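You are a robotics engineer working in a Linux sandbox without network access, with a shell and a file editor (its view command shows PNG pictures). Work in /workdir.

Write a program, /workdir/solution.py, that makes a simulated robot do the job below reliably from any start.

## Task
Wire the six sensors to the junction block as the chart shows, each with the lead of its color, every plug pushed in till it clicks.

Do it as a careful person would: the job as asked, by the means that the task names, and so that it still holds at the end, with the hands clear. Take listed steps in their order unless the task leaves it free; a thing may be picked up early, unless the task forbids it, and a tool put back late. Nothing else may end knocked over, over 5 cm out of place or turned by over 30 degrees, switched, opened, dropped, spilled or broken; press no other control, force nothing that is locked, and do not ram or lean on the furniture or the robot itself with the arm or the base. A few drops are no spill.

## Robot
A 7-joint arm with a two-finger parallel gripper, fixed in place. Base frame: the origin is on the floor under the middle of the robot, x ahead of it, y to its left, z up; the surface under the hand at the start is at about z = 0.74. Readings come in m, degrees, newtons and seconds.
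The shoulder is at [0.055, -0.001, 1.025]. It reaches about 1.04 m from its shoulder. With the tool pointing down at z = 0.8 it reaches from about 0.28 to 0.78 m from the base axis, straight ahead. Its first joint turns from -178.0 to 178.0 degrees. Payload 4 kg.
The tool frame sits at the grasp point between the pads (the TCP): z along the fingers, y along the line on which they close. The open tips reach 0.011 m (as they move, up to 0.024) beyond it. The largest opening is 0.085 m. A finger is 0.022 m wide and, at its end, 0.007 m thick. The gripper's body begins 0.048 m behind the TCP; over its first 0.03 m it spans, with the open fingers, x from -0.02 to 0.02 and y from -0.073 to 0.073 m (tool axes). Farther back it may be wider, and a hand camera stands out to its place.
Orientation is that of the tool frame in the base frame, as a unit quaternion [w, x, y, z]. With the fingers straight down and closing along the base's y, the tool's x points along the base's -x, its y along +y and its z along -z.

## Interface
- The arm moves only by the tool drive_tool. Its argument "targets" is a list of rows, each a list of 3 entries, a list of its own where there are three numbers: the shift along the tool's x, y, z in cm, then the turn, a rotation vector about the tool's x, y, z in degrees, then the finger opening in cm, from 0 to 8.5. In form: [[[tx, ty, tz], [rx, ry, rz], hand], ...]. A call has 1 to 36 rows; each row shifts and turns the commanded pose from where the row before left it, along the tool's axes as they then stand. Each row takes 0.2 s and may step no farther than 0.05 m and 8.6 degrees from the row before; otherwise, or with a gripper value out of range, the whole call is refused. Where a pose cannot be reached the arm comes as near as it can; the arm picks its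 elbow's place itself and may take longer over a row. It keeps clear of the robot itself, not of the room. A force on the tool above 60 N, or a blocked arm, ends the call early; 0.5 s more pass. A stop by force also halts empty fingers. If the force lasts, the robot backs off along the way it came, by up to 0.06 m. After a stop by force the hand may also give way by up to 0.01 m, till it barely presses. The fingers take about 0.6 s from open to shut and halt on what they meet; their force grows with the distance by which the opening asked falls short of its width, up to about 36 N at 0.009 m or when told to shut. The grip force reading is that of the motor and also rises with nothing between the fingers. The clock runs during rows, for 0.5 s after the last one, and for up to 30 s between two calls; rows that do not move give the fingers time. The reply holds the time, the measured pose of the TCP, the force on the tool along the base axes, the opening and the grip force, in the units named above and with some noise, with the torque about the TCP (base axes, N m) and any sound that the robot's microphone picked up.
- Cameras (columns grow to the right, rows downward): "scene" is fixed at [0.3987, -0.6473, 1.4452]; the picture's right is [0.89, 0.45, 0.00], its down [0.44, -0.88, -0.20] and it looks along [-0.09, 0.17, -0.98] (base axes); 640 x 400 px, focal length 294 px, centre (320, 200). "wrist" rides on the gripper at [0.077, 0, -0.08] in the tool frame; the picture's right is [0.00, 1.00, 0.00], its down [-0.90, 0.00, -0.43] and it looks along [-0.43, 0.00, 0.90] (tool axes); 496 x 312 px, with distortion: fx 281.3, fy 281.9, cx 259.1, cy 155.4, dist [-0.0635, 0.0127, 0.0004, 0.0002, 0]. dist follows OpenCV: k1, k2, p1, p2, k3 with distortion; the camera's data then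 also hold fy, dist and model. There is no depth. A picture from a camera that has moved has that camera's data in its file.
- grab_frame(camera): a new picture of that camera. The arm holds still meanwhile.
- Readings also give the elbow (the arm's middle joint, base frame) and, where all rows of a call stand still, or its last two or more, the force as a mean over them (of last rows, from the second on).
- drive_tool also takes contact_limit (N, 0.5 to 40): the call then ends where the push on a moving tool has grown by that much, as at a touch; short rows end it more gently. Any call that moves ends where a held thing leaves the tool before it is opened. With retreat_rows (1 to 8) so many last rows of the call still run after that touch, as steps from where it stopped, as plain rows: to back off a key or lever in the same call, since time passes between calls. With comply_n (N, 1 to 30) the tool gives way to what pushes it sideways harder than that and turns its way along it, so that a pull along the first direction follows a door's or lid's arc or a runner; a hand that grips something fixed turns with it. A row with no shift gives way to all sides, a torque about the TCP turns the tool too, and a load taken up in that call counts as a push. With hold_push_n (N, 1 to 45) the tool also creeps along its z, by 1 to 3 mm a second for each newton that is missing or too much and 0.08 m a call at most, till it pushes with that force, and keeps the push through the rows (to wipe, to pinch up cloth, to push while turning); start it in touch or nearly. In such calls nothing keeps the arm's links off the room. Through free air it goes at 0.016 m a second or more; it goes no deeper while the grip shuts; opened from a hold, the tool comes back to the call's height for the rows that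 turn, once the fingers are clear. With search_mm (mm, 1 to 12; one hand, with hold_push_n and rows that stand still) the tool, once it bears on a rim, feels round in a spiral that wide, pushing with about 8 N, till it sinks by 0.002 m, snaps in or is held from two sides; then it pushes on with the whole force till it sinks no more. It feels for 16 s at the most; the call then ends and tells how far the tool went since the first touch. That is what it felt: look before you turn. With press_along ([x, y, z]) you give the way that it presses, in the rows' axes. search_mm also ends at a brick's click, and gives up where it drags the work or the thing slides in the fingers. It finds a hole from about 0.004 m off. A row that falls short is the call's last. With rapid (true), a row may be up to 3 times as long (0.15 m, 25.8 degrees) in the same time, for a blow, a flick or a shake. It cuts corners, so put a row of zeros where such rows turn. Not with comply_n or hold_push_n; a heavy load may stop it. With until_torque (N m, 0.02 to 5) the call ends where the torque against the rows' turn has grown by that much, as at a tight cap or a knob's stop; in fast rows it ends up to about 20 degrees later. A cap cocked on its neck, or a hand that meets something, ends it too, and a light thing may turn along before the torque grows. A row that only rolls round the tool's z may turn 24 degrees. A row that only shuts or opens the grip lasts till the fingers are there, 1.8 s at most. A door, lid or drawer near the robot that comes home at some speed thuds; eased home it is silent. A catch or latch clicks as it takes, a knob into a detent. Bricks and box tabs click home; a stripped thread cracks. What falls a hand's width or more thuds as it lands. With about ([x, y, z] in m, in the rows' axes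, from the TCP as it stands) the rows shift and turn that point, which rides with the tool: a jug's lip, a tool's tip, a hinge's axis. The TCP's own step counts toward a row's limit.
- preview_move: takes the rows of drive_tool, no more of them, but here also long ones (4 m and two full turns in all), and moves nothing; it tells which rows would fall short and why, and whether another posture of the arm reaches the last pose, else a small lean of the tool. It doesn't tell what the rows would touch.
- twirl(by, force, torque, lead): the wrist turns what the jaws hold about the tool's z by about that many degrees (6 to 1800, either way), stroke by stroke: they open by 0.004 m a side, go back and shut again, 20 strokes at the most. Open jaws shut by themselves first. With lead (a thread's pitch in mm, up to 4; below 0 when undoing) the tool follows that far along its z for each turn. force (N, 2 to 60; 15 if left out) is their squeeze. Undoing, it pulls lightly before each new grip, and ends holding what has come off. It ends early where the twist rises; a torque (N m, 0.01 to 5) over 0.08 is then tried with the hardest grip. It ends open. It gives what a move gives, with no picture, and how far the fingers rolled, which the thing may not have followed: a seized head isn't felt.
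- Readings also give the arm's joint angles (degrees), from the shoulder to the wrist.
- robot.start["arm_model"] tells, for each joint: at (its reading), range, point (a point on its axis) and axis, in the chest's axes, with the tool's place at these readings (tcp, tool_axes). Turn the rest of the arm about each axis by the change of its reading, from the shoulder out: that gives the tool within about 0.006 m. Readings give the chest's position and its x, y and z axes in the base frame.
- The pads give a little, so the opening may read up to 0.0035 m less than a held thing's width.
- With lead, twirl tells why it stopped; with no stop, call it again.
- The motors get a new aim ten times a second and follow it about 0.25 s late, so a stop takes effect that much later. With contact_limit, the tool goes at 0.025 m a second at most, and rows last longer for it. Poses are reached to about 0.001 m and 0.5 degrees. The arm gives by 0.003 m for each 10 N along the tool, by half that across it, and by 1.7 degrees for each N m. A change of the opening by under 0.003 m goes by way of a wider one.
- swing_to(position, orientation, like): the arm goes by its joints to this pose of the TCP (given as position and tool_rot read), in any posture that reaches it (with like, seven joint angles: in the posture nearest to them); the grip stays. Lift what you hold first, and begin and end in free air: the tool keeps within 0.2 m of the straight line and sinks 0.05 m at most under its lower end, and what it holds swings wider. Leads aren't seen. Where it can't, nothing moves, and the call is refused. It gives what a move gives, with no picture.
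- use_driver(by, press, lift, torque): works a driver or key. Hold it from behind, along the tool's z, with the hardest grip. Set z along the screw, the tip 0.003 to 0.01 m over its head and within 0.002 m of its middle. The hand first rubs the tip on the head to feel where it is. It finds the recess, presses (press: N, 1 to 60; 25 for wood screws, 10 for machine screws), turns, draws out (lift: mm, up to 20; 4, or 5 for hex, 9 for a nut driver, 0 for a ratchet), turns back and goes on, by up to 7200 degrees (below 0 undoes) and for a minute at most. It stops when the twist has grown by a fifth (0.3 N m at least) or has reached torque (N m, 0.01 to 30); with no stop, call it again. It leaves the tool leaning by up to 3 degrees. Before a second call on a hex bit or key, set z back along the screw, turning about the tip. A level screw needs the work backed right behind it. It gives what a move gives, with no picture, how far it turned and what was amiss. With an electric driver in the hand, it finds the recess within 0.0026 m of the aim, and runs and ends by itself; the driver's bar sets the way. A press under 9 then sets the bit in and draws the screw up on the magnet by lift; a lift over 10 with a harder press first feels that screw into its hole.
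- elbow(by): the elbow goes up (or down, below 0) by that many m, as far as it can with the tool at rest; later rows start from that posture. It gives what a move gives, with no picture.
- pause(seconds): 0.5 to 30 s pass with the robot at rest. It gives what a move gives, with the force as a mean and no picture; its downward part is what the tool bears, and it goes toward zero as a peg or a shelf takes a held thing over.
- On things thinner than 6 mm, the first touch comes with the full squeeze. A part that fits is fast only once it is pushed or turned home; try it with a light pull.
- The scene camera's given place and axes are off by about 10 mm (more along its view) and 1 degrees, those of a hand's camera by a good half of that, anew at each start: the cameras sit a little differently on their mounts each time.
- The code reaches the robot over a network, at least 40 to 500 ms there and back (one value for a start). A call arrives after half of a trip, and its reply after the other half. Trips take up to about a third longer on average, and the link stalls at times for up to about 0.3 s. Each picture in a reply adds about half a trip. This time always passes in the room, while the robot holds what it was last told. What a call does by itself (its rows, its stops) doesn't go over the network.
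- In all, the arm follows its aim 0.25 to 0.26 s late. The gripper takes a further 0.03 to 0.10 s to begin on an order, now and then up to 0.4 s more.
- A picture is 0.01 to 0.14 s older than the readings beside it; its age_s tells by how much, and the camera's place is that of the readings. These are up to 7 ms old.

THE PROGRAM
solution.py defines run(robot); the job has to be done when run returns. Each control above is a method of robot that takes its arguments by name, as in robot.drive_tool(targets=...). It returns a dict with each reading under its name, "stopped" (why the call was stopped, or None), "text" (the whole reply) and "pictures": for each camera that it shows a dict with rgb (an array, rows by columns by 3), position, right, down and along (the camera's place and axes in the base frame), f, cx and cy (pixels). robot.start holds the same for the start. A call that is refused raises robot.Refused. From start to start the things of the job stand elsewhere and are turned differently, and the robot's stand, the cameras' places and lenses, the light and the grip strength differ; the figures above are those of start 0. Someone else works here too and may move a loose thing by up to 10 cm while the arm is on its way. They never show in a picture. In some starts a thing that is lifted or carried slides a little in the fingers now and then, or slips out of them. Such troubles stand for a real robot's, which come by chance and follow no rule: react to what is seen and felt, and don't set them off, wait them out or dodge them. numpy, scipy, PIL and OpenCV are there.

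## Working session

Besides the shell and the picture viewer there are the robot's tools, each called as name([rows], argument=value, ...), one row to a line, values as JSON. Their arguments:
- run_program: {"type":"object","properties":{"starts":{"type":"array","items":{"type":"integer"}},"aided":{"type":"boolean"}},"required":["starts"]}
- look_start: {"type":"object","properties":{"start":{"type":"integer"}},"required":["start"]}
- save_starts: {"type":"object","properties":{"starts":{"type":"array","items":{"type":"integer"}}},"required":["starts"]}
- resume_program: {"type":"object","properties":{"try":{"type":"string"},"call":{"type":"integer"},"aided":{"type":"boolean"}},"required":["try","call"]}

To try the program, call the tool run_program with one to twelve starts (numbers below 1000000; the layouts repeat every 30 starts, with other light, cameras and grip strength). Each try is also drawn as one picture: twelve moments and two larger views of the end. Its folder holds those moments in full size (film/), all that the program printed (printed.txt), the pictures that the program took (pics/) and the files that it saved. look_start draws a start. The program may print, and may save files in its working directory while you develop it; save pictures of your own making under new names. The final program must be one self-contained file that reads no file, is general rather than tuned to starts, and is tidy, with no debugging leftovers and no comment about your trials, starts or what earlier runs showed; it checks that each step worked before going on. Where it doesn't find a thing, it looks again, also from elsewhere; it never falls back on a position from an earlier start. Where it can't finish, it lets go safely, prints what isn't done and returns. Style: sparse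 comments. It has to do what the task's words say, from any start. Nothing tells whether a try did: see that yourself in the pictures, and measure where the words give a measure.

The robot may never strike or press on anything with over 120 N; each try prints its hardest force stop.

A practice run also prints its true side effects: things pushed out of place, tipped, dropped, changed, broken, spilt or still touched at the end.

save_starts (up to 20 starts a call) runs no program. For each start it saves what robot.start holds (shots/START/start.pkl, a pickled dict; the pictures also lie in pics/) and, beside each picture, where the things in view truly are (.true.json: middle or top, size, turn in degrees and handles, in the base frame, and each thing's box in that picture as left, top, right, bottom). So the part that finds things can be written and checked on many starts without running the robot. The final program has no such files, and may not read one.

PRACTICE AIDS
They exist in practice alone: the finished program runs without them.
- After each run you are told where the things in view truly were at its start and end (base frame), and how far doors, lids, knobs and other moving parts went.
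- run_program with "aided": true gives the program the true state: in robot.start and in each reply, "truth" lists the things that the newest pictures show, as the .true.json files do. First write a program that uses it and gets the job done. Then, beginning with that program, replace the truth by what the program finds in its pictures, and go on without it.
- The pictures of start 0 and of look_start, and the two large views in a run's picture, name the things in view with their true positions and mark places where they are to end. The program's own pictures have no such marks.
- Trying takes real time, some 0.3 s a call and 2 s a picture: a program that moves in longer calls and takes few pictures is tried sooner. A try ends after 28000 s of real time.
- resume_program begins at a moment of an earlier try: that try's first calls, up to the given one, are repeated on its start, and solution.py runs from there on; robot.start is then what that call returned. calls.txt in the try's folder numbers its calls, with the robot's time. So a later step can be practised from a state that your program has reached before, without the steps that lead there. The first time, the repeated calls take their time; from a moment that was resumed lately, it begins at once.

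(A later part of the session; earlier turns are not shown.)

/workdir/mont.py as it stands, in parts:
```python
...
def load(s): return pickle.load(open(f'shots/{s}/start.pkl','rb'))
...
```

View /workdir/tmp/mb.png

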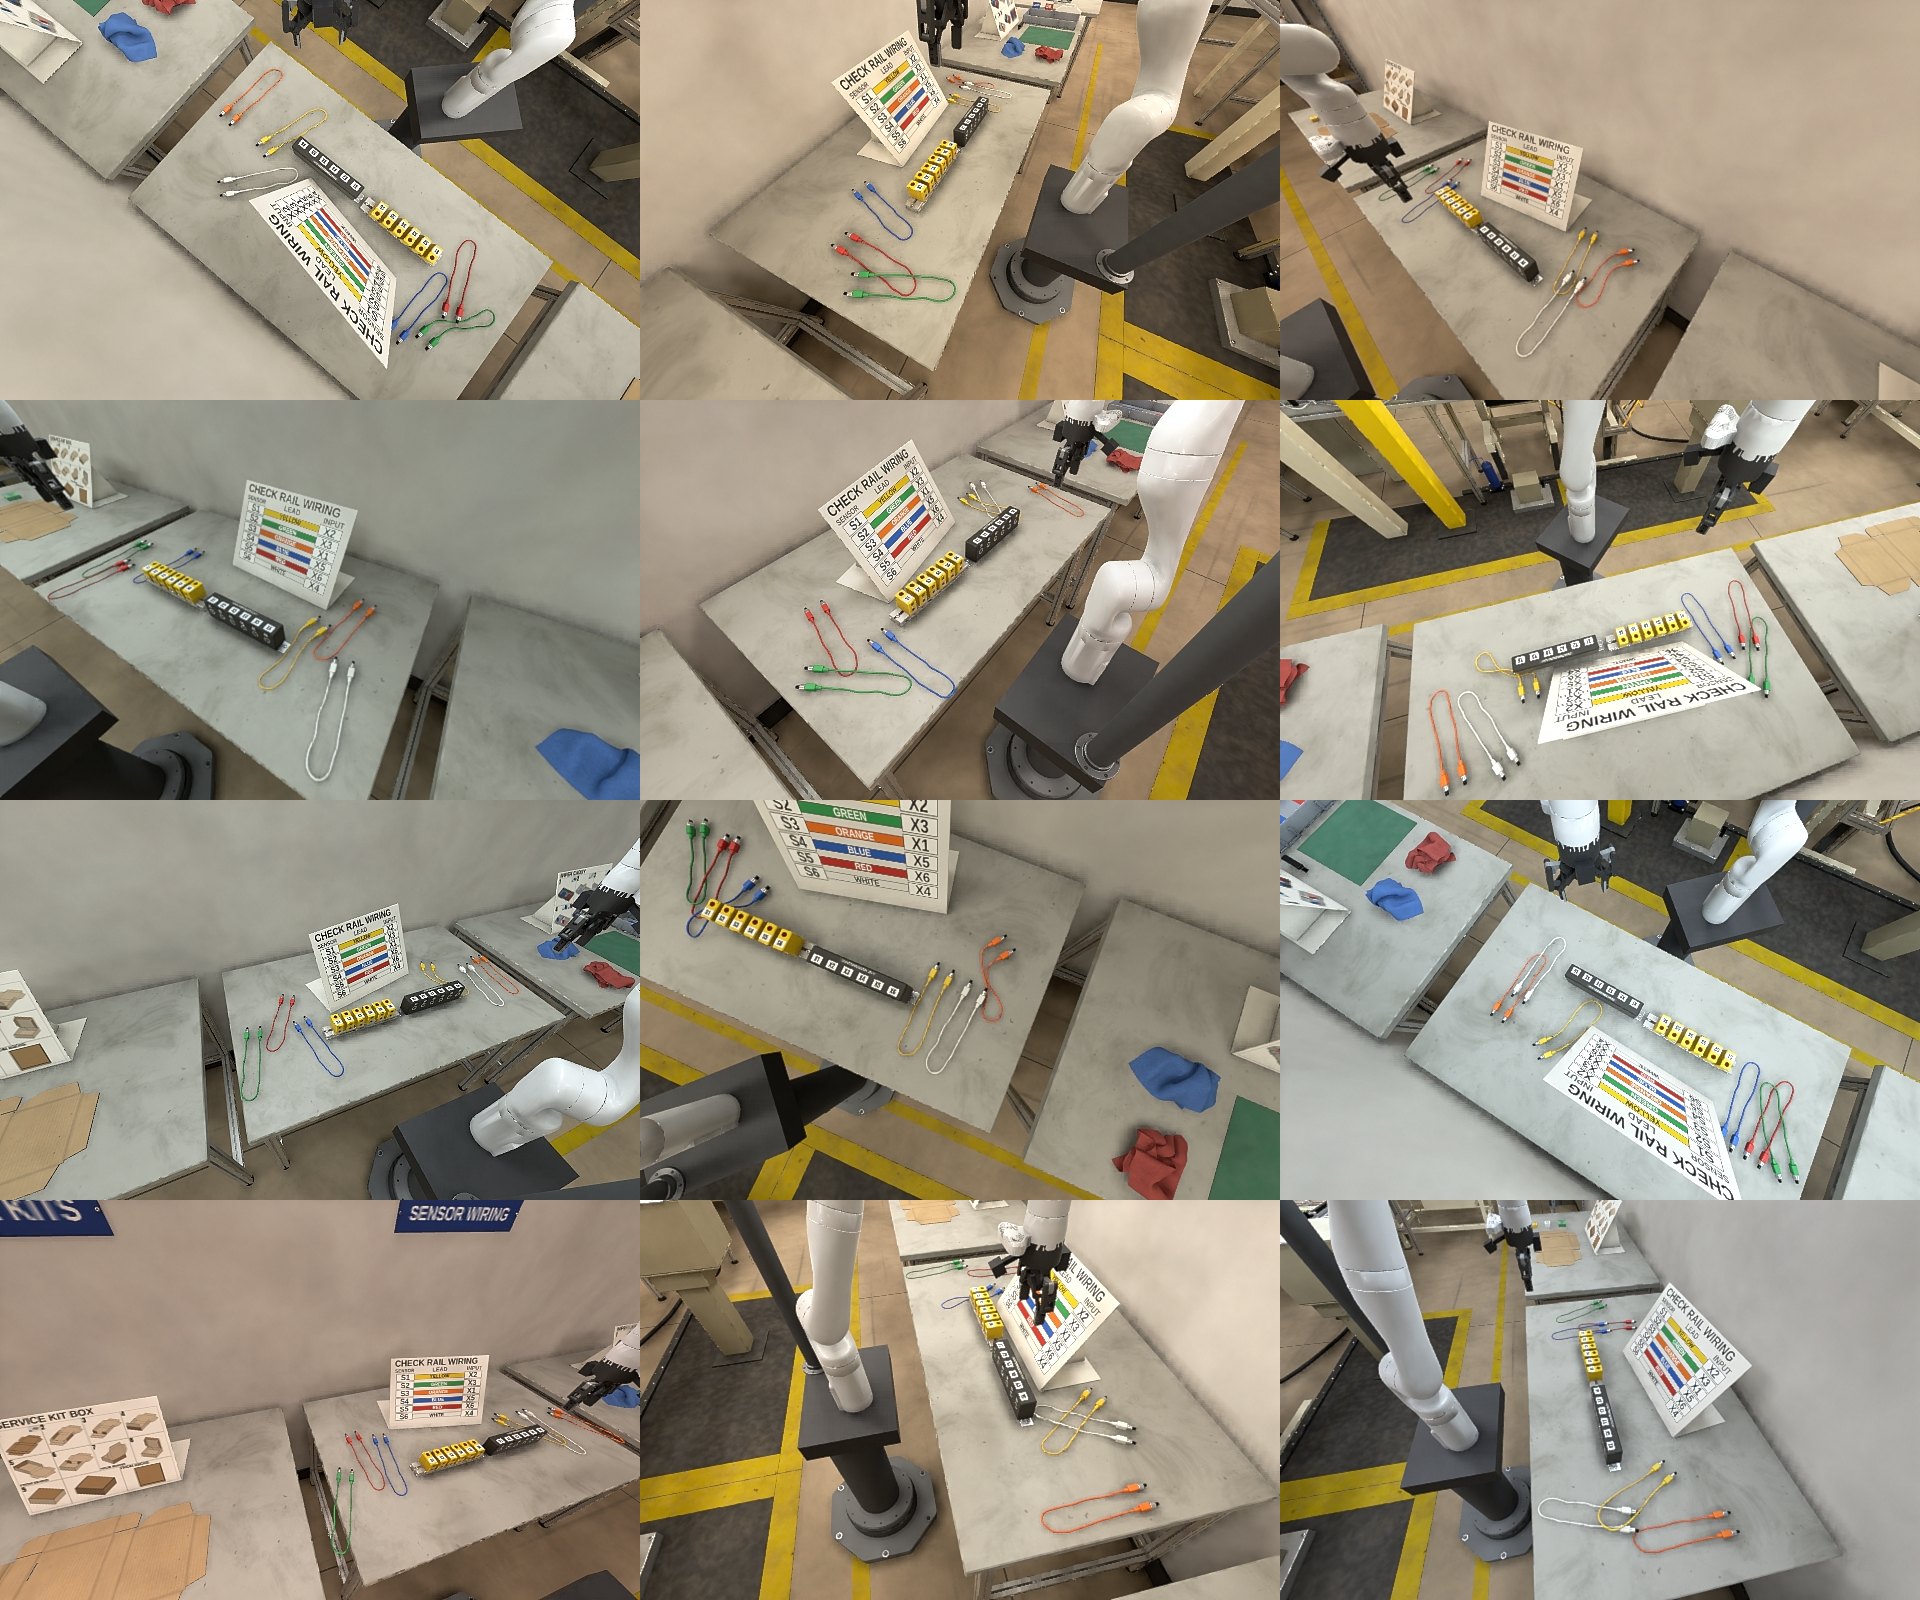

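View /workdir/tmp/mc.png

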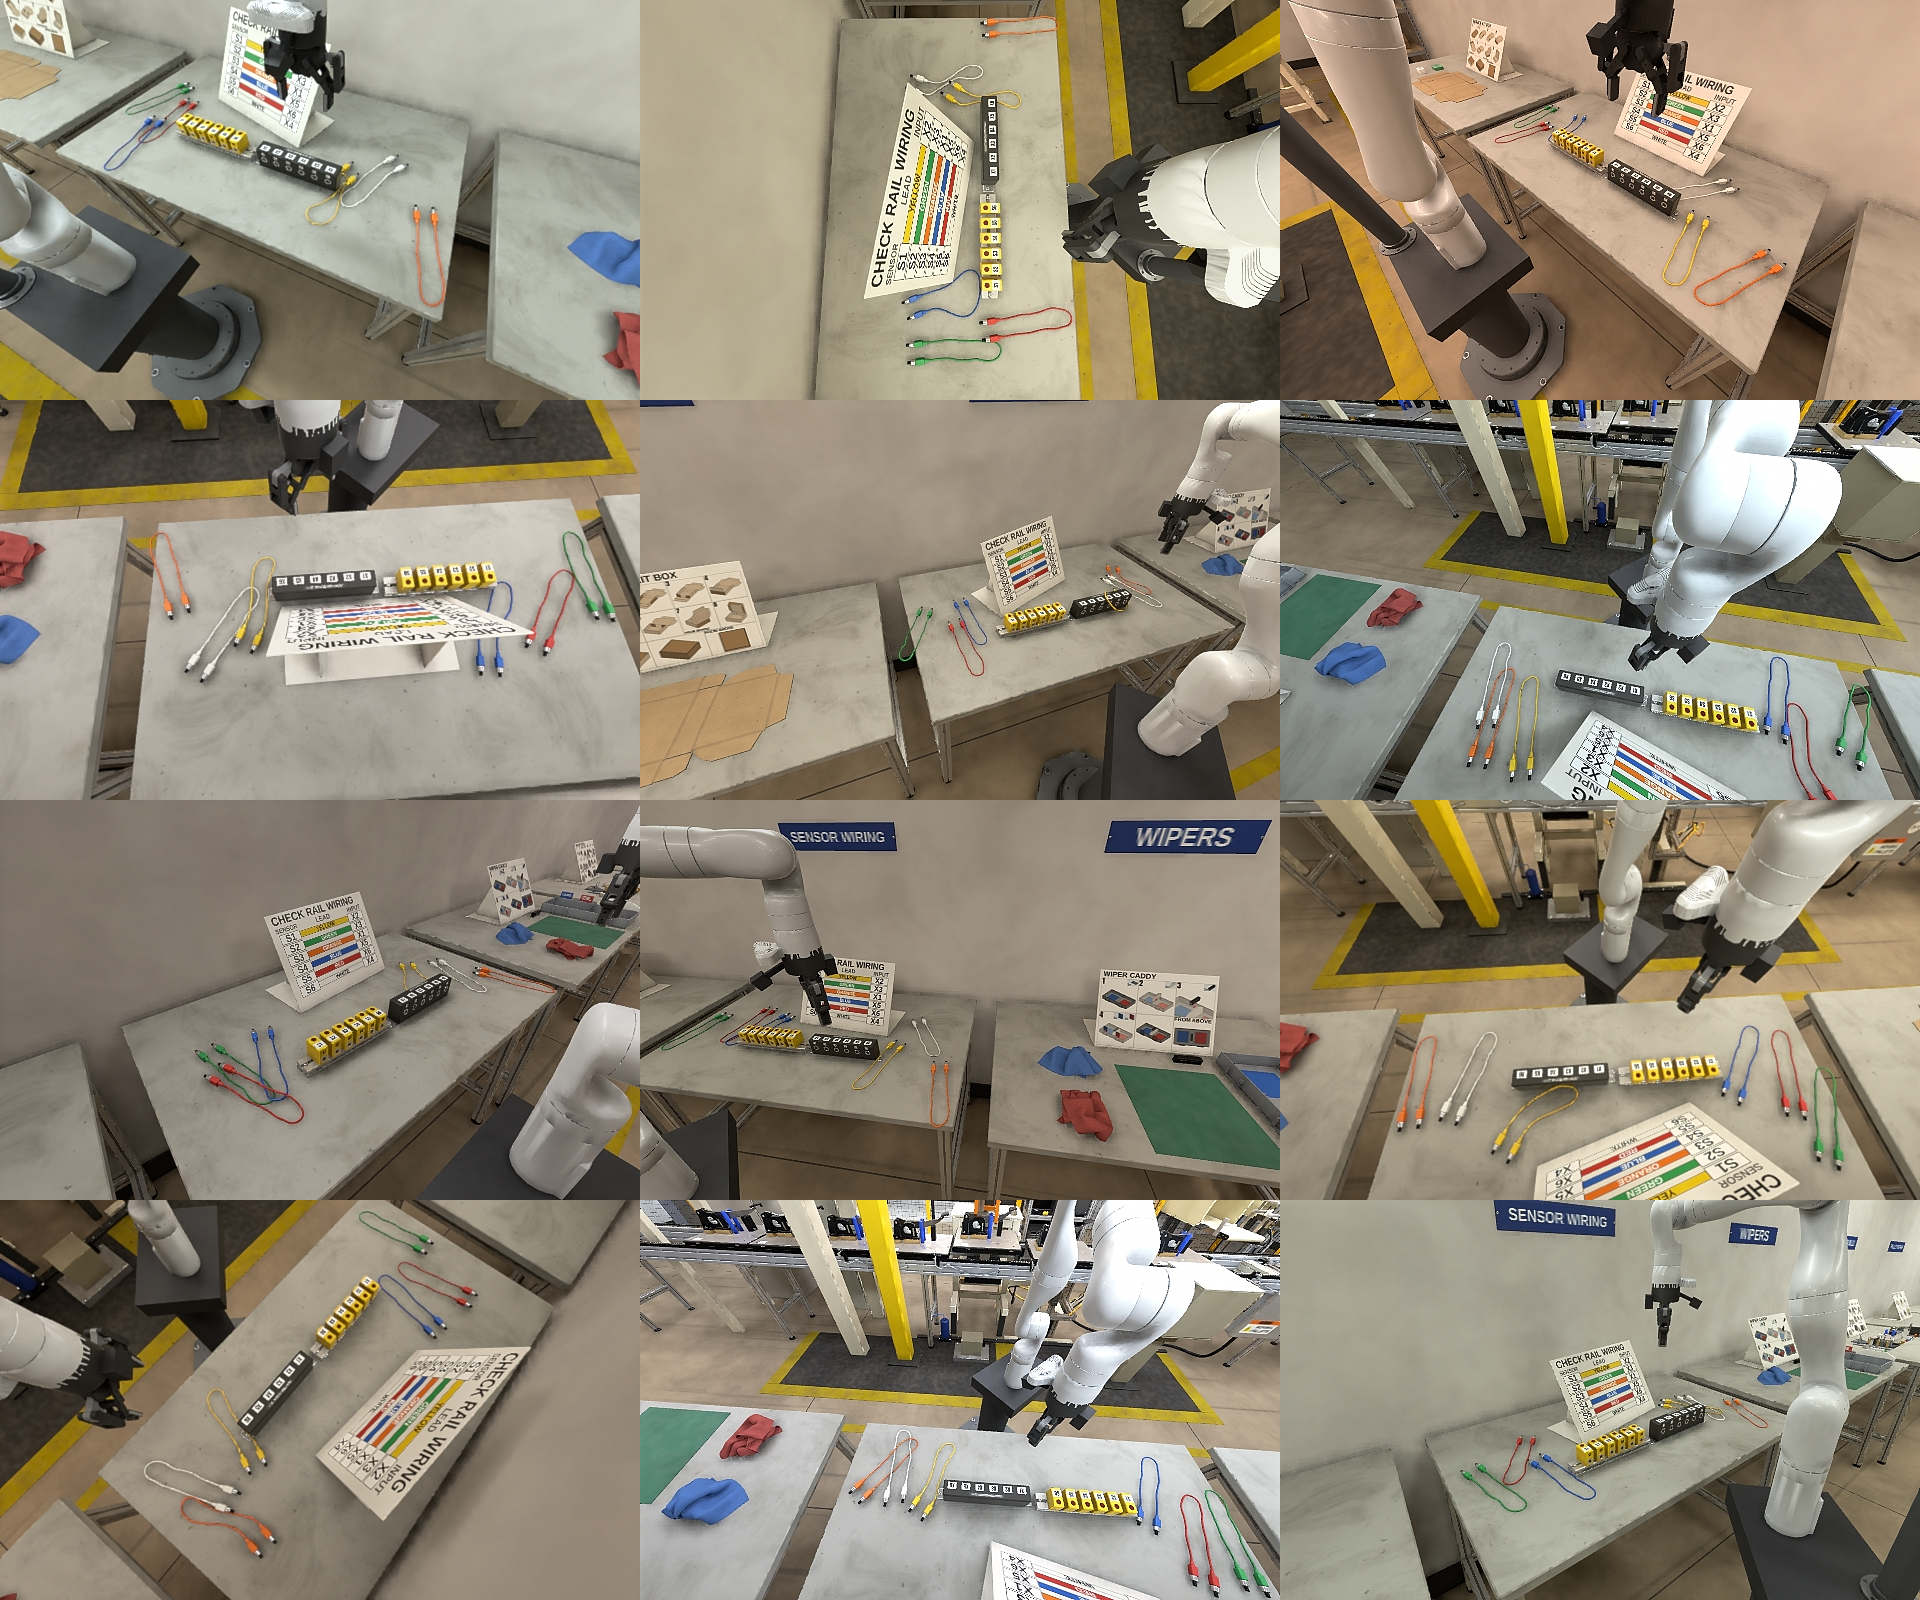

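```bash
cd /workdir; python3 - <<'E'
import json,numpy as np
names=set()
for s in range(30):
    t=json.load(open(f'shots/{s}/pics/000_scene.true.json'))['things']
    t2=json.load(open(f'shots/{s}/pics/000_wrist.true.json'))['things']
    for x in t+t2: names.add(x['name'])
    pl=[x for x in t if 'plug' in x['name']]
    print(s,' '.join(f"{x['name'][0]}({np.hypot(*x['centre'][:2]):.2f},{np.degrees(np.arctan2(x['centre'][1],x['centre'][0])):.0f},y{x['yaw']:.0f}{'' if x['tilt']==90 and abs(x['centre'][2]-.747)<.002 else ',t%d,z%.3f'%(x['tilt'],x['centre'][2])})" for x in pl))
print(names)
E
```

```text
0 y(0.58,-70,y-148) y(0.59,-74,y-148) g(0.88,4,y-125) g(0.86,1,y-125) o(0.81,-76,y-128) o(0.84,-79,y-128) b(0.76,-12,y-138) b(0.74,-15,y-138) r(0.83,-1,y-130) r(0.80,-3,y-130)
1 y(0.61,-66,y-138) y(0.62,-70,y-138) g(0.91,-4,y-132) g(0.88,-7,y-132) o(0.83,-72,y-134) o(0.85,-75,y-134) b(0.74,-20,y-177) b(0.69,-21,y-177) r(0.84,-9,y-133) r(0.84,-11,y-128)
2 y(0.69,-32,y-104) y(0.70,-36,y-104) g(0.71,40,y-98) g(0.68,37,y-98) o(0.80,-50,y-111) o(0.82,-53,y-111) b(0.75,16,y-106) b(0.73,13,y-106) r(0.82,24,y-124) r(0.78,22,y-124)
3 y(0.61,-76,y-141) y(0.63,-80,y-141) g(0.84,-3,y-163) g(0.80,-5,y-163) o(0.83,-79,y-113) o(0.87,-80,y-113) b(0.71,-17,y-146) b(0.68,-20,y-146) r(0.76,-8,y-145) r(0.72,-10,y-145)
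4 y(0.63,-69,y-150) y(0.64,-73,y-150) g(0.85,-13,y-151) g(0.82,-15,y-151) o(0.86,-77,y-143) o(0.88,-80,y-143) b(0.74,-25,y-149) b(0.71,-28,y-149) r(0.79,-8,y-167) r(0.75,-9,y-167)
5 y(0.65,-59,y-150) y(0.65,-63,y-150) g(0.80,4,y-139) g(0.76,1,y-139) o(0.85,-76,y-136) o(0.88,-78,y-136) b(0.80,-14,y-120) b(0.79,-18,y-120) r(0.82,-8,y-129) r(0.80,-10,y-129)
6 y(0.66,-76,y-153) y(0.67,-79,y-153) g(0.83,-13,y-146) g(0.80,-16,y-146) o(0.75,-87,y-140) o(0.77,-90,y-140) b(0.83,-20,y-139) b(0.81,-22,y-139) r(0.74,-7,y-114) r(0.73,-11,y-114)
7 y(0.75,-27,y-93) y(0.76,-30,y-93) g(0.70,45,y-68) g(0.68,42,y-67,t87,z0.749) b(0.74,21,y-109) b(0.71,19,y-109) r(0.75,35,y-93) r(0.71,33,y-90) w(0.80,-36,y-88) w(0.83,-38,y-88)
8 y(0.85,-15,y-71) y(0.87,-18,y-71) g(0.89,43,y-81) g(0.87,40,y-81) o(0.93,-24,y-124) o(0.93,-27,y-124) b(0.78,33,y-74) b(0.77,30,y-74) r(0.94,35,y-62) r(0.94,32,y-62)
9 y(0.73,-34,y-109) y(0.75,-37,y-109) g(0.75,36,y-90) g(0.73,33,y-90) o(0.89,-34,y-99) o(0.91,-36,y-99) b(0.71,17,y-88) b(0.70,13,y-88) r(0.62,37,y-102) r(0.59,34,y-102)
10 y(0.81,-27,y-100) y(0.83,-30,y-100) g(0.69,41,y-53) g(0.68,37,y-56,t88,z0.748) o(0.83,-48,y-103) o(0.86,-51,y-103) b(0.56,30,y-91) b(0.54,26,y-92) r(0.77,25,y-105) r(0.74,22,y-105)
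11 y(0.62,-67,y-134) y(0.64,-71,y-134) g(0.87,-15,y-168) g(0.83,-17,y-167) o(0.85,-77,y-123) o(0.88,-79,y-123) b(0.73,-14,y-128) b(0.72,-17,y-128) r(0.79,-8,y-153) r(0.75,-9,y-153)
12 y(0.75,-21,y-118) y(0.74,-24,y-118) g(0.81,42,y-103) g(0.77,41,y-103) o(0.83,-39,y-95) o(0.86,-42,y-95) b(0.68,33,y-78) b(0.66,30,y-78) r(0.82,29,y-118) r(0.78,27,y-118)
13 y(0.66,-73,y-140) y(0.68,-76,y-140) g(0.86,-9,y-104) g(0.85,-11,y-112) o(0.84,-76,y-172) o(0.84,-79,y-172) b(0.67,-21,y-154) b(0.64,-24,y-154) r(0.80,-15,y-132,t89,z0.748) r(0.79,-17,y-128)
14 y(0.78,-60,y-171) y(0.76,-63,y-171) g(0.87,-5,y-99) g(0.86,-8,y-95) o(0.81,-73,y-136) o(0.83,-76,y-136) b(0.79,-16,y-132) b(0.77,-18,y-134) r(0.83,-11,y-139,t88,z0.748) r(0.80,-13,y-137)
15 y(0.73,-26,y-60) y(0.77,-28,y-60) g(0.76,37,y-115) g(0.72,35,y-115) o(0.87,-45,y-59) o(0.91,-45,y-59) b(0.76,20,y-100) b(0.74,17,y-100) r(0.84,26,y-88) r(0.82,23,y-88)
16 y(0.70,-11,y-56,t88,z0.748) y(0.73,-13,y-56,t89,z0.748) g(0.83,54,y-82) g(0.80,51,y-82) o(0.79,-32,y-88) o(0.81,-34,y-88) b(0.73,38,y-54) b(0.73,35,y-54) w(0.78,-19,y-122) w(0.77,-22,y-121)
17 y(0.65,-18,y-63) y(0.68,-21,y-63) g(0.89,47,y-67) g(0.87,45,y-67) o(0.81,-26,y-91) o(0.83,-29,y-91) b(0.77,39,y-88,t89,z0.748) b(0.74,35,y-89) r(0.86,33,y-99) r(0.83,31,y-97)
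18 y(0.69,-33,y-112) y(0.67,-37,y-106) g(0.82,28,y-112) g(0.79,26,y-112) o(0.78,-50,y-75) o(0.82,-52,y-75) b(0.60,34,y-81) b(0.58,30,y-84,t88,z0.748) r(0.70,26,y-90) r(0.68,22,y-90)
19 y(0.76,17,y-80) y(0.75,13,y-80) g(0.85,74,y-39) g(0.84,71,y-39) o(0.78,-2,y-39) o(0.82,-4,y-39) b(0.81,66,y-24) b(0.81,63,y-24) r(0.65,78,y-36) r(0.63,74,y-36)
20 y(0.68,-33,y-78) y(0.71,-36,y-78) g(0.90,35,y-85) o(0.81,-44,y-112) o(0.83,-47,y-112) b(0.83,21,y-61) r(0.73,33,y-104) r(0.70,30,y-104) w(0.87,-25,y-125) w(0.87,-28,y-125)
21 y(0.70,-73,y-161) y(0.70,-76,y-161) g(0.84,-2,y-134) g(0.80,-3,y-127,t88,z0.748) o(0.71,-90,y-116) o(0.75,-91,y-116) b(0.76,-25,y-144) b(0.74,-28,y-144) r(0.79,-15,y-172) r(0.75,-17,y-171)
22 y(0.64,-73,y-171) y(0.64,-77,y-169,t91,z0.748) g(0.89,-7,y-165) g(0.85,-8,y-165) o(0.84,-74,y-169) o(0.84,-77,y-169) b(0.81,-16,y-133) b(0.79,-19,y-133) r(0.74,-7,y-133) r(0.71,-10,y-133)
23 y(0.75,-64,y-119) y(0.78,-66,y-119) g(0.80,3,y-167) g(0.76,3,y-167) o(0.80,-72,y-128) o(0.82,-74,y-128) b(0.66,-5,y-153) b(0.62,-7,y-153) r(0.80,-7,y-105) r(0.80,-10,y-105)
24 y(0.82,-31,y-126) y(0.82,-34,y-126) g(0.79,27,y-78) g(0.77,24,y-76) o(0.76,-51,y-72) o(0.80,-52,y-72) b(0.72,18,y-110) b(0.70,15,y-114) r(0.71,31,y-68) r(0.71,28,y-70,t88,z0.748)
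25 y(0.71,15,y-66) y(0.72,12,y-66) g(0.85,81,y-56) g(0.82,78,y-56) o(0.75,-1,y-33) o(0.79,-3,y-33) b(0.77,61,y-69) b(0.74,58,y-69) r(0.84,68,y-50) r(0.82,65,y-50)
26 y(0.71,-67,y-165) y(0.71,-71,y-165) g(0.90,-9,y-163) g(0.86,-11,y-163) o(0.77,-88,y-130) o(0.80,-90,y-130) b(0.67,-15,y-171) b(0.63,-16,y-171) r(0.79,-6,y-150) r(0.76,-8,y-150)
27 y(0.67,-67,y-159) y(0.67,-71,y-159) g(0.83,1,y-129) g(0.80,-2,y-129) o(0.84,-72,y-142) o(0.86,-75,y-142) b(0.86,-19,y-146) b(0.83,-22,y-146) r(0.94,-12,y-126) r(0.92,-14,y-126)
28 y(0.66,-69,y-162) y(0.66,-73,y-162) g(0.93,-4,y-146) g(0.90,-6,y-146) o(0.73,-84,y-170) o(0.74,-87,y-171) b(0.71,-11,y-163) b(0.67,-12,y-163) r(0.86,-11,y-159) r(0.83,-12,y-159)
29 y(0.70,-63,y-104) y(0.74,-65,y-106) g(0.89,-3,y-122) g(0.87,-6,y-125) o(0.70,-86,y-161) o(0.71,-89,y-161) b(0.73,-10,y-123) b(0.72,-14,y-123) r(0.85,-18,y-171) r(0.81,-19,y-171)
{'green plug', 'red lead', 'red plug', 'white plug', 'white lead', 'orange plug', 'blue plug', 'orange lead', 'blue lead', 'yellow plug', 'yellow lead', 'green lead'}
```

```bash
cd /workdir; python3 - <<'E'
import pickle,numpy as np,cv2
d=pickle.load(open('shots/0/start.pkl','rb'))
p=d['pictures']['scene']
def bp(p,u,v,z):
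    r=p['along']+p['right']*(u-p['cx'])/p['f']+p['down']*(v-p['cy'])/p['f']
    return p['position']+r*(z-p['position'][2])/r[2]
for uv in [(305,150),(389,124),(430,110),(511,87)]:
    print(uv,bp(p,*uv,0.79))
for uv in [(325,200),(487,163)]: print(bp(p,*uv,0.745))
im=cv2.resize(p['rgb'][60:200,270:540],None,fx=5,fy=5,interpolation=cv2.INTER_CUBIC)
cv2.imwrite('tmp/a.png',im[...,::-1])
w=d['pictures']['wrist']['rgb']
cv2.imwrite('tmp/b.png',cv2.resize(w,None,fx=3,fy=3,interpolation=cv2.INTER_CUBIC)[...,::-1])
E
```

```text
(305, 150) [ 0.25494672 -0.43953728  0.79      ]
(389, 124) [ 0.40472371 -0.29083275  0.79      ]
(430, 110) [ 0.47854673 -0.21304671  0.79      ]
(511, 87) [ 0.63311268 -0.06673645  0.79      ]
[ 0.34708501 -0.51741943  0.745     ]
[ 0.66584701 -0.25230868  0.745     ]
```

View /workdir/tmp/b.png

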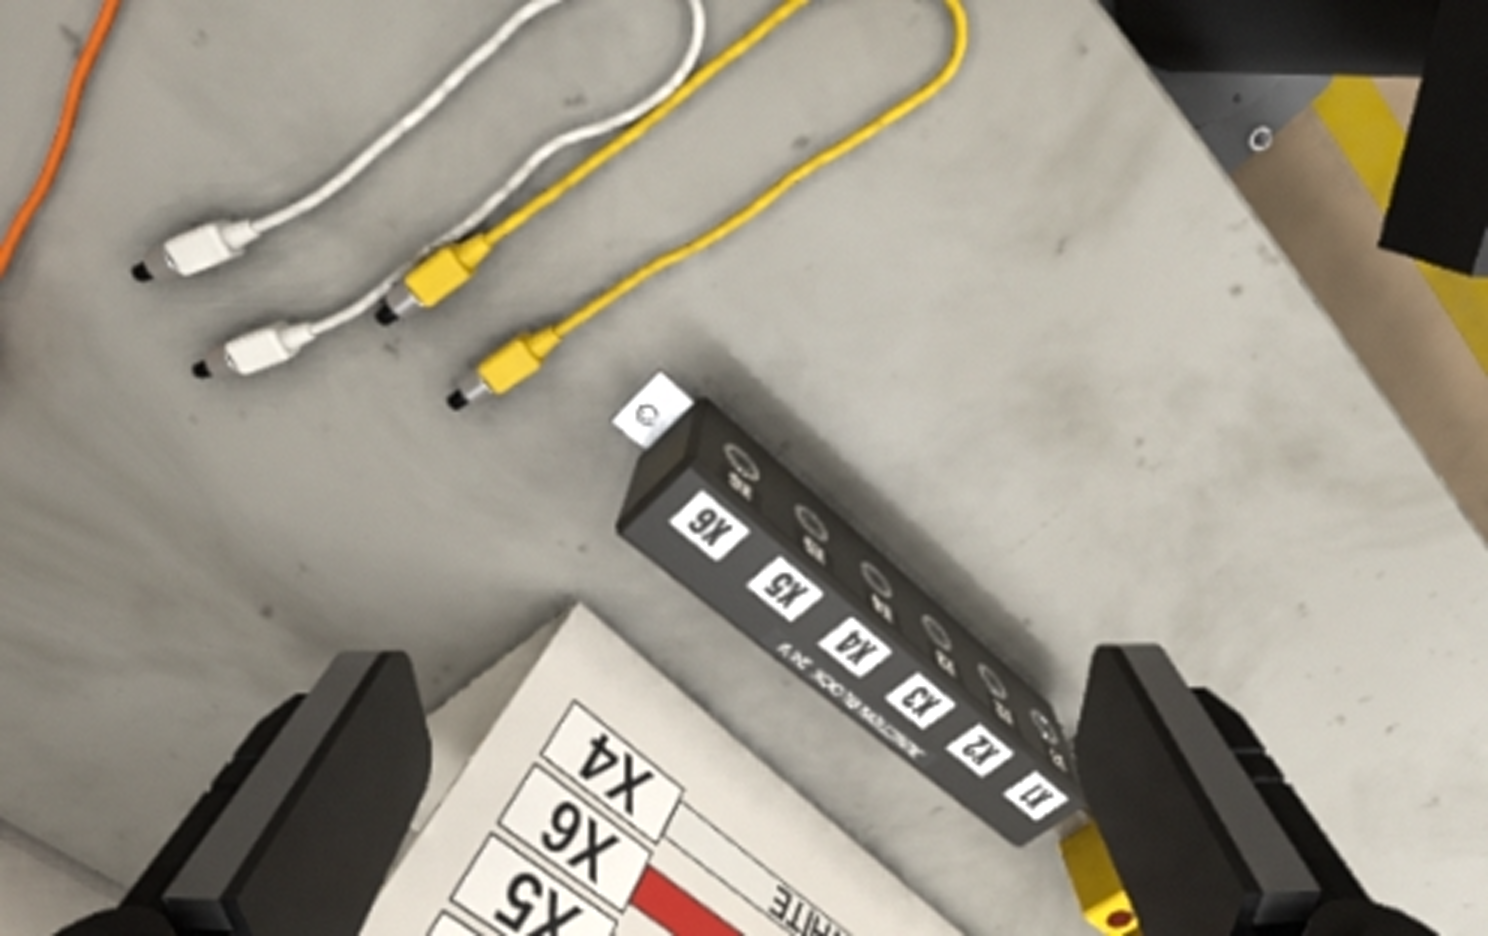

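```bash
cd /workdir; mkdir -p dev; cat > dev/lib0.py <<'E'
import pickle
import numpy as np
import cv2
from scipy.spatial.transform import Rotation as Rot

UP = np.array([0., 0., 1.])

def unit(v):
    v = np.asarray(v, float)
    return v / np.linalg.norm(v)

def heading(a):
    return np.array([np.cos(a), np.sin(a), 0.])

def tool_axes(yaw, tilt, flip=False):
    d = heading(yaw)
    z = np.sin(tilt) * d - np.cos(tilt) * UP
    x = -np.cos(tilt) * d - np.sin(tilt) * UP
    if flip:
        x = -x
    return np.column_stack([x, np.cross(z, x), z])

def quat(R):
    q = Rot.from_matrix(R).as_quat()
    return [float(q[3]), float(q[0]), float(q[1]), float(q[2])]

class Arm:
    def __init__(self, robot):
        self.robot = robot
        self.log = []
        self.take(robot.start)
        self.sync()
        self.hand = min(8.5, self.r['width'] * 100)
    def take(self, r):
        self.r = r
        self.pos = np.array(r['position'], float)
        w, x, y, z = r['tool_rot']
        self.rot = Rot.from_quat([x, y, z, w]).as_matrix()
        return r
    def sync(self):
        self.p, self.R = self.pos.copy(), self.rot.copy()
    def rows(self, p, R, hand, step=0.04, turn=8., p0=None, R0=None):
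        p0 = self.p if p0 is None else p0
        R0 = self.R if R0 is None else R0
        rv = Rot.from_matrix(R0.T @ R).as_rotvec()
        n = max(1, int(np.ceil(max(np.linalg.norm(p - p0) / step, np.degrees(np.linalg.norm(rv)) / turn))))
        out = []
        for i in range(n):
            Ri = R0 @ Rot.from_rotvec(rv * i / n).as_matrix()
            out.append([(Ri.T @ (p - p0) / n * 100).tolist(), np.degrees(rv / n).tolist(), float(hand)])
        return out
    def move(self, p=None, R=None, hand=None, step=0.04, turn=8., rest=0, **kw):
        p = self.p if p is None else np.asarray(p, float)
        R = self.R if R is None else R
        self.hand = self.hand if hand is None else hand
        rows = self.rows(p, R, self.hand, step, turn) + [[[0, 0, 0], [0, 0, 0], float(self.hand)]] * rest
        for i in range(0, len(rows), 36):
            r = self.take(self.robot.drive_tool(targets=rows[i:i + 36], **kw))
            if r['stopped']:
                self.sync()
                return r
        self.p, self.R = p, R
        return r
    def swing(self, p, R, like=None):
        kw = {} if like is None else {'like': list(like)}
        r = self.take(self.robot.swing_to(position=[float(v) for v in p], orientation=quat(R), **kw))
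        self.p, self.R = np.asarray(p, float), R
        return r
    def snap(self, cam='wrist', tag=''):
        r = self.robot.grab_frame(camera=cam)
        self.log.append((tag, r))
        return r
    def dump(self, name='log.pkl'):
        pickle.dump(self.log, open(name, 'wb'))
E
cat > dev/e1.py <<'E'
def run(robot):
    a = Arm(robot)
    D = np.radians
    yaw = D(-45.5)
    d = heading(yaw)
    X3 = np.array([0.33, -0.365, 0.76]); S3 = np.array([0.556, -0.14, 0.76])
    r = a.move(a.p + [0, 0, 0.02])
    print(r['text'], r.keys(), r['pictures'].keys())
    r = a.move(X3 - d * 0.14 + UP * 0.2, tool_axes(yaw, D(10)))
    print(r['text'])
    r = a.snap(tag='a'); print(r['text'], r.keys()); 
    r = a.move(X3 - d * 0.07 + UP * 0.05, tool_axes(yaw, D(20)), rest=2)
    print(r['text'], a.p)
    a.snap(tag='b'); a.snap('scene')
    r = a.move(S3 - d * 0.07 + UP * 0.05, tool_axes(yaw, D(20)), rest=2)
    a.snap(tag='c')
    r = a.move(S3 - d * 0.03 + UP * 0.03, tool_axes(yaw, D(20)), rest=2)
    a.snap(tag='c2')
    r = a.move(a.p + UP * 0.1)
    P = np.array([0.83, -0.008, 0.747])
    r = a.move(P - heading(D(-40)) * 0.04 + UP * 0.1, tool_axes(D(-40), D(20)), rest=2)
    print(r['text'], a.p)
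    a.snap(tag='d')
    P = np.array([0.181, -0.556, 0.747])
    a.move(np.array([0.42, -0.2, 0.95]))
    a.move(P + UP * 0.15, tool_axes(D(-58), 0))
    r = a.move(P + UP * 0.035, tool_axes(D(-58), 0), rest=2)
    a.snap(tag='e'); a.snap('scene')
    a.move(P + UP * 0.15)
    r = a.move(P + UP * 0.15, tool_axes(D(-58 + 90), 0))
    r = a.move(P + UP * 0.15, tool_axes(D(-58 + 180), 0))
    print(r['text'])
    r = a.move(P + UP * 0.035, rest=2)
    a.snap(tag='f'); a.snap('scene')
    a.dump()
E
cat dev/lib0.py dev/e1.py > solution.py
```

```text
(no output)
```

run_program(starts=[0], aided=true)

```text
start 0: the program ran to its end; ended at 31 s after 24 calls; force stops 0; side effects: none; picture: runs/004_start0/film.png
truly, at the start (base frame, m): yellow lead middle [0.111, -0.444, 0.743]; yellow plug middle [0.2, -0.544, 0.747], turned -148.0 degrees; yellow plug middle [0.162, -0.568, 0.747], turned -148.0 degrees; green lead middle [0.76, 0.114, 0.743]; green plug middle [0.882, 0.057, 0.747], turned -125.0 degrees; green plug middle [0.856, 0.02, 0.747], turned -125.0 degrees; orange lead middle [0.079, -0.726, 0.743]; orange plug middle [0.196, -0.791, 0.747], turned -128.0 degrees; orange plug middle [0.168, -0.826, 0.747], turned -128.0 degrees; blue lead middle [0.661, -0.066, 0.743]; blue plug middle [0.747, -0.162, 0.747], turned -138.0 degrees; blue plug middle [0.714, -0.192, 0.747], turned -138.0 degrees; red lead middle [0.714, 0.06, 0.743]; red plug middle [0.83, -0.008, 0.747], turned -130.0 degrees; red plug middle [0.801, -0.043, 0.747], turned -130.0 degrees; white lead middle [0.109, -0.542, 0.743]
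truly, at the end (base frame, m): yellow lead middle [0.111, -0.444, 0.743]; yellow plug middle [0.2, -0.544, 0.747], turned -148.0 degrees; yellow plug middle [0.162, -0.568, 0.747], turned -148.0 degrees; green lead middle [0.76, 0.114, 0.743]; green plug middle [0.882, 0.057, 0.747], turned -125.0 degrees; green plug middle [0.856, 0.02, 0.747], turned -125.0 degrees; orange lead middle [0.079, -0.726, 0.743]; orange plug middle [0.196, -0.791, 0.747], turned -128.0 degrees; orange plug middle [0.168, -0.826, 0.747], turned -128.0 degrees; blue lead middle [0.661, -0.066, 0.743]; blue plug middle [0.747, -0.162, 0.747], turned -138.0 degrees; blue plug middle [0.714, -0.192, 0.747], turned -138.0 degrees; red lead middle [0.714, 0.06, 0.743]; red plug middle [0.83, -0.008, 0.747], turned -130.0 degrees; red plug middle [0.801, -0.043, 0.747], turned -130.0 degrees; white lead middle [0.109, -0.542, 0.743]
9, 1.4213]
joints allow a turn about the tool's z of: [80.0, -330.0]
chest position: [-0.0001, -0.0001, 1.0247]
chest axes: [[1.0, 0.0, 0.0], [0.0, 1.0, 0.0], [0.0, 0.0, 1.0]] dict_keys(['stopped', 'text', 'time_s', 'position', 'tool_rot', 'contact_force', 'torque', 'width', 'gripper_force', 'joint angles', 'elbow', "joints allow a turn about the tool's z of", 'chest position', 'chest axes', 'truth', 'pictures']) dict_keys([])
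time_s: 2.6
position: [0.2304, -0.266, 0.9596]
tool_rot: [0.081, 0.385, 0.919, -0.034]
contact_force: [-1.1, 0.1, 0.6]
torque: [-0.02, -0.05, -0.01]
width: 0.0854
gripper_force: 0.1
joint angles: [-59.0, 0.8, 1.1, 124.4, -3.6, 45.1, -163.0]
elbow: [0.0576, -0.0067, 1.4458]
joints allow a turn about the tool's z of: [10.0, -330.0]
chest position: [-0.0001, -0.0001, 1.0247]
chest axes: [[1.0, 0.0, 0.0], [0.0, 1.0, 0.0], [0.0, 0.0, 1.0]]
taken dict_keys(['stopped', 'text', 'taken', 'truth', 'pictures'])
time_s: 4.7
position: [0.2803, -0.314, 0.8103]
tool_rot: [0.159, 0.382, 0.908, -0.067]
contact_force: [-0.5, 0.8, 0.0]
mean force: [0.41, -0.46, -0.46]
torque: [-0.01, 0.0, 0.01]
width: 0.0854
gripper_force: 0.0
joint angles: [-67.4, 27.1, -11.1, 136.1, -18.7, -2.3, -148.5]
elbow: [0.13, -0.178, 1.401]
joints allow a turn about the tool's z of: [90.0, -360.0]
chest position: [-0.0001, -0.0001, 1.0247]
chest axes: [[1.0, 0.0, 0.0], [0.0, 1.0, 0.0], [0.0, 0.0, 1.0]] [ 0.28093635 -0.31507247  0.81      ]
time_s: 12.6
position: [0.6819, -0.0434, 0.8647]
tool_rot: [0.165, 0.356, 0.918, -0.062]
contact_force: [-0.2, -0.9, -0.5]
torque: [0.04, -0.01, -0.02]
width: 0.0854
gripper_force: 0.0
joint angles: [38.2, 84.1, 107.9, 83.9, -87.6, 88.2, -175.4]
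elbow: [0.3969, 0.2506, 1.0624]
out of reach, approached as far as the arm can: row 5 (row 5: joint 7 at its end (1 is at the shoulder); short by 0.02 m and 0.0 degrees)
joints allow a turn about the tool's z of: [0.0, -350.0]
chest position: [-0.0001, -0.0001, 1.0247]
chest axes: [[1.0, 0.0, 0.0], [0.0, 1.0, 0.0], [0.0, 0.0, 1.0]] [0.79935822 0.0177115  0.847     ]
time_s: 28.9
position: [0.0407, -0.5902, 0.9152]
tool_rot: [-0.001, 0.866, -0.501, 0.0]
contact_force: [-0.1, -0.7, -0.2]
torque: [-0.01, 0.01, 0.01]
width: 0.0854
gripper_force: 0.1
joint angles: [-68.2, 51.8, 54.4, 66.0, -40.3, 80.5, 56.9]
elbow: [0.1758, -0.3121, 1.2816]
joints allow a turn about the tool's z of: [240.0, -170.0]
chest position: [-0.0001, -0.0001, 1.0247]
chest axes: [[1.0, 0.0, 0.0], [0.0, 1.0, 0.0], [0.0, 0.0, 1.0]]
```

```bash
cd /workdir; ls runs/004_start0 runs/004_start0/pics runs/004_start0/film; cat runs/004_start0/calls.txt | cut -c1-200; python3 - <<'E'
import pickle,numpy as np,cv2
L=pickle.load(open('runs/004_start0/log.pkl','rb'))
ims=[cv2.resize(r['pictures']['wrist']['rgb'],None,fx=2,fy=2,interpolation=cv2.INTER_CUBIC) for t,r in L if 'wrist' in r['pictures']]
print(len(ims), L[0][1]['taken'])
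while len(ims)%2: ims.append(ims[0]*0)
cv2.imwrite('tmp/a.png',np.vstack([np.hstack(ims[i:i+2]) for i in range(0,6,2)])[...,::-1])
E
```

```text
runs/004_start0:
calls.txt
film
film.png
log.pkl
pics
printed.txt
solution.py

runs/004_start0/film:
00_0s.png
01_5s.png
02_5s.png
03_10s.png
04_16s.png
05_16s.png
06_20s.png
07_20s.png
08_26s.png
09_31s.png
10_31s.png
11_31s.png

runs/004_start0/pics:
000_scene.json
000_scene.png
000_wrist.json
000_wrist.png
003_wrist.json
003_wrist.png
005_wrist.json
005_wrist.png
006_scene.json
006_scene.png
008_wrist.json
008_wrist.png
010_wrist.json
010_wrist.png
014_wrist.json
014_wrist.png
019_wrist.json
019_wrist.png
020_scene.json
020_scene.png
026_wrist.json
026_wrist.png
027_scene.json
027_scene.png
1 0.8 s drive_tool
2 2.6 s drive_tool
3 2.7 s grab_frame
4 4.7 s drive_tool
5 4.8 s grab_frame
6 4.9 s grab_frame
7 7.6 s drive_tool
8 7.6 s grab_frame
9 9.1 s drive_tool
10 9.1 s grab_frame
11 10.3 s drive_tool
12 12.6 s drive_tool
13 12.7 s grab_frame
14 15.7 s drive_tool
15 18.5 s drive_tool
16 20.0 s drive_tool
17 20.1 s grab_frame
18 20.2 s grab_frame
19 22.2 s drive_tool
20 26.0 s drive_tool
21 28.9 s drive_tool
22 30.5 s drive_tool
23 30.6 s grab_frame
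24 30.7 s grab_frame
7 
```

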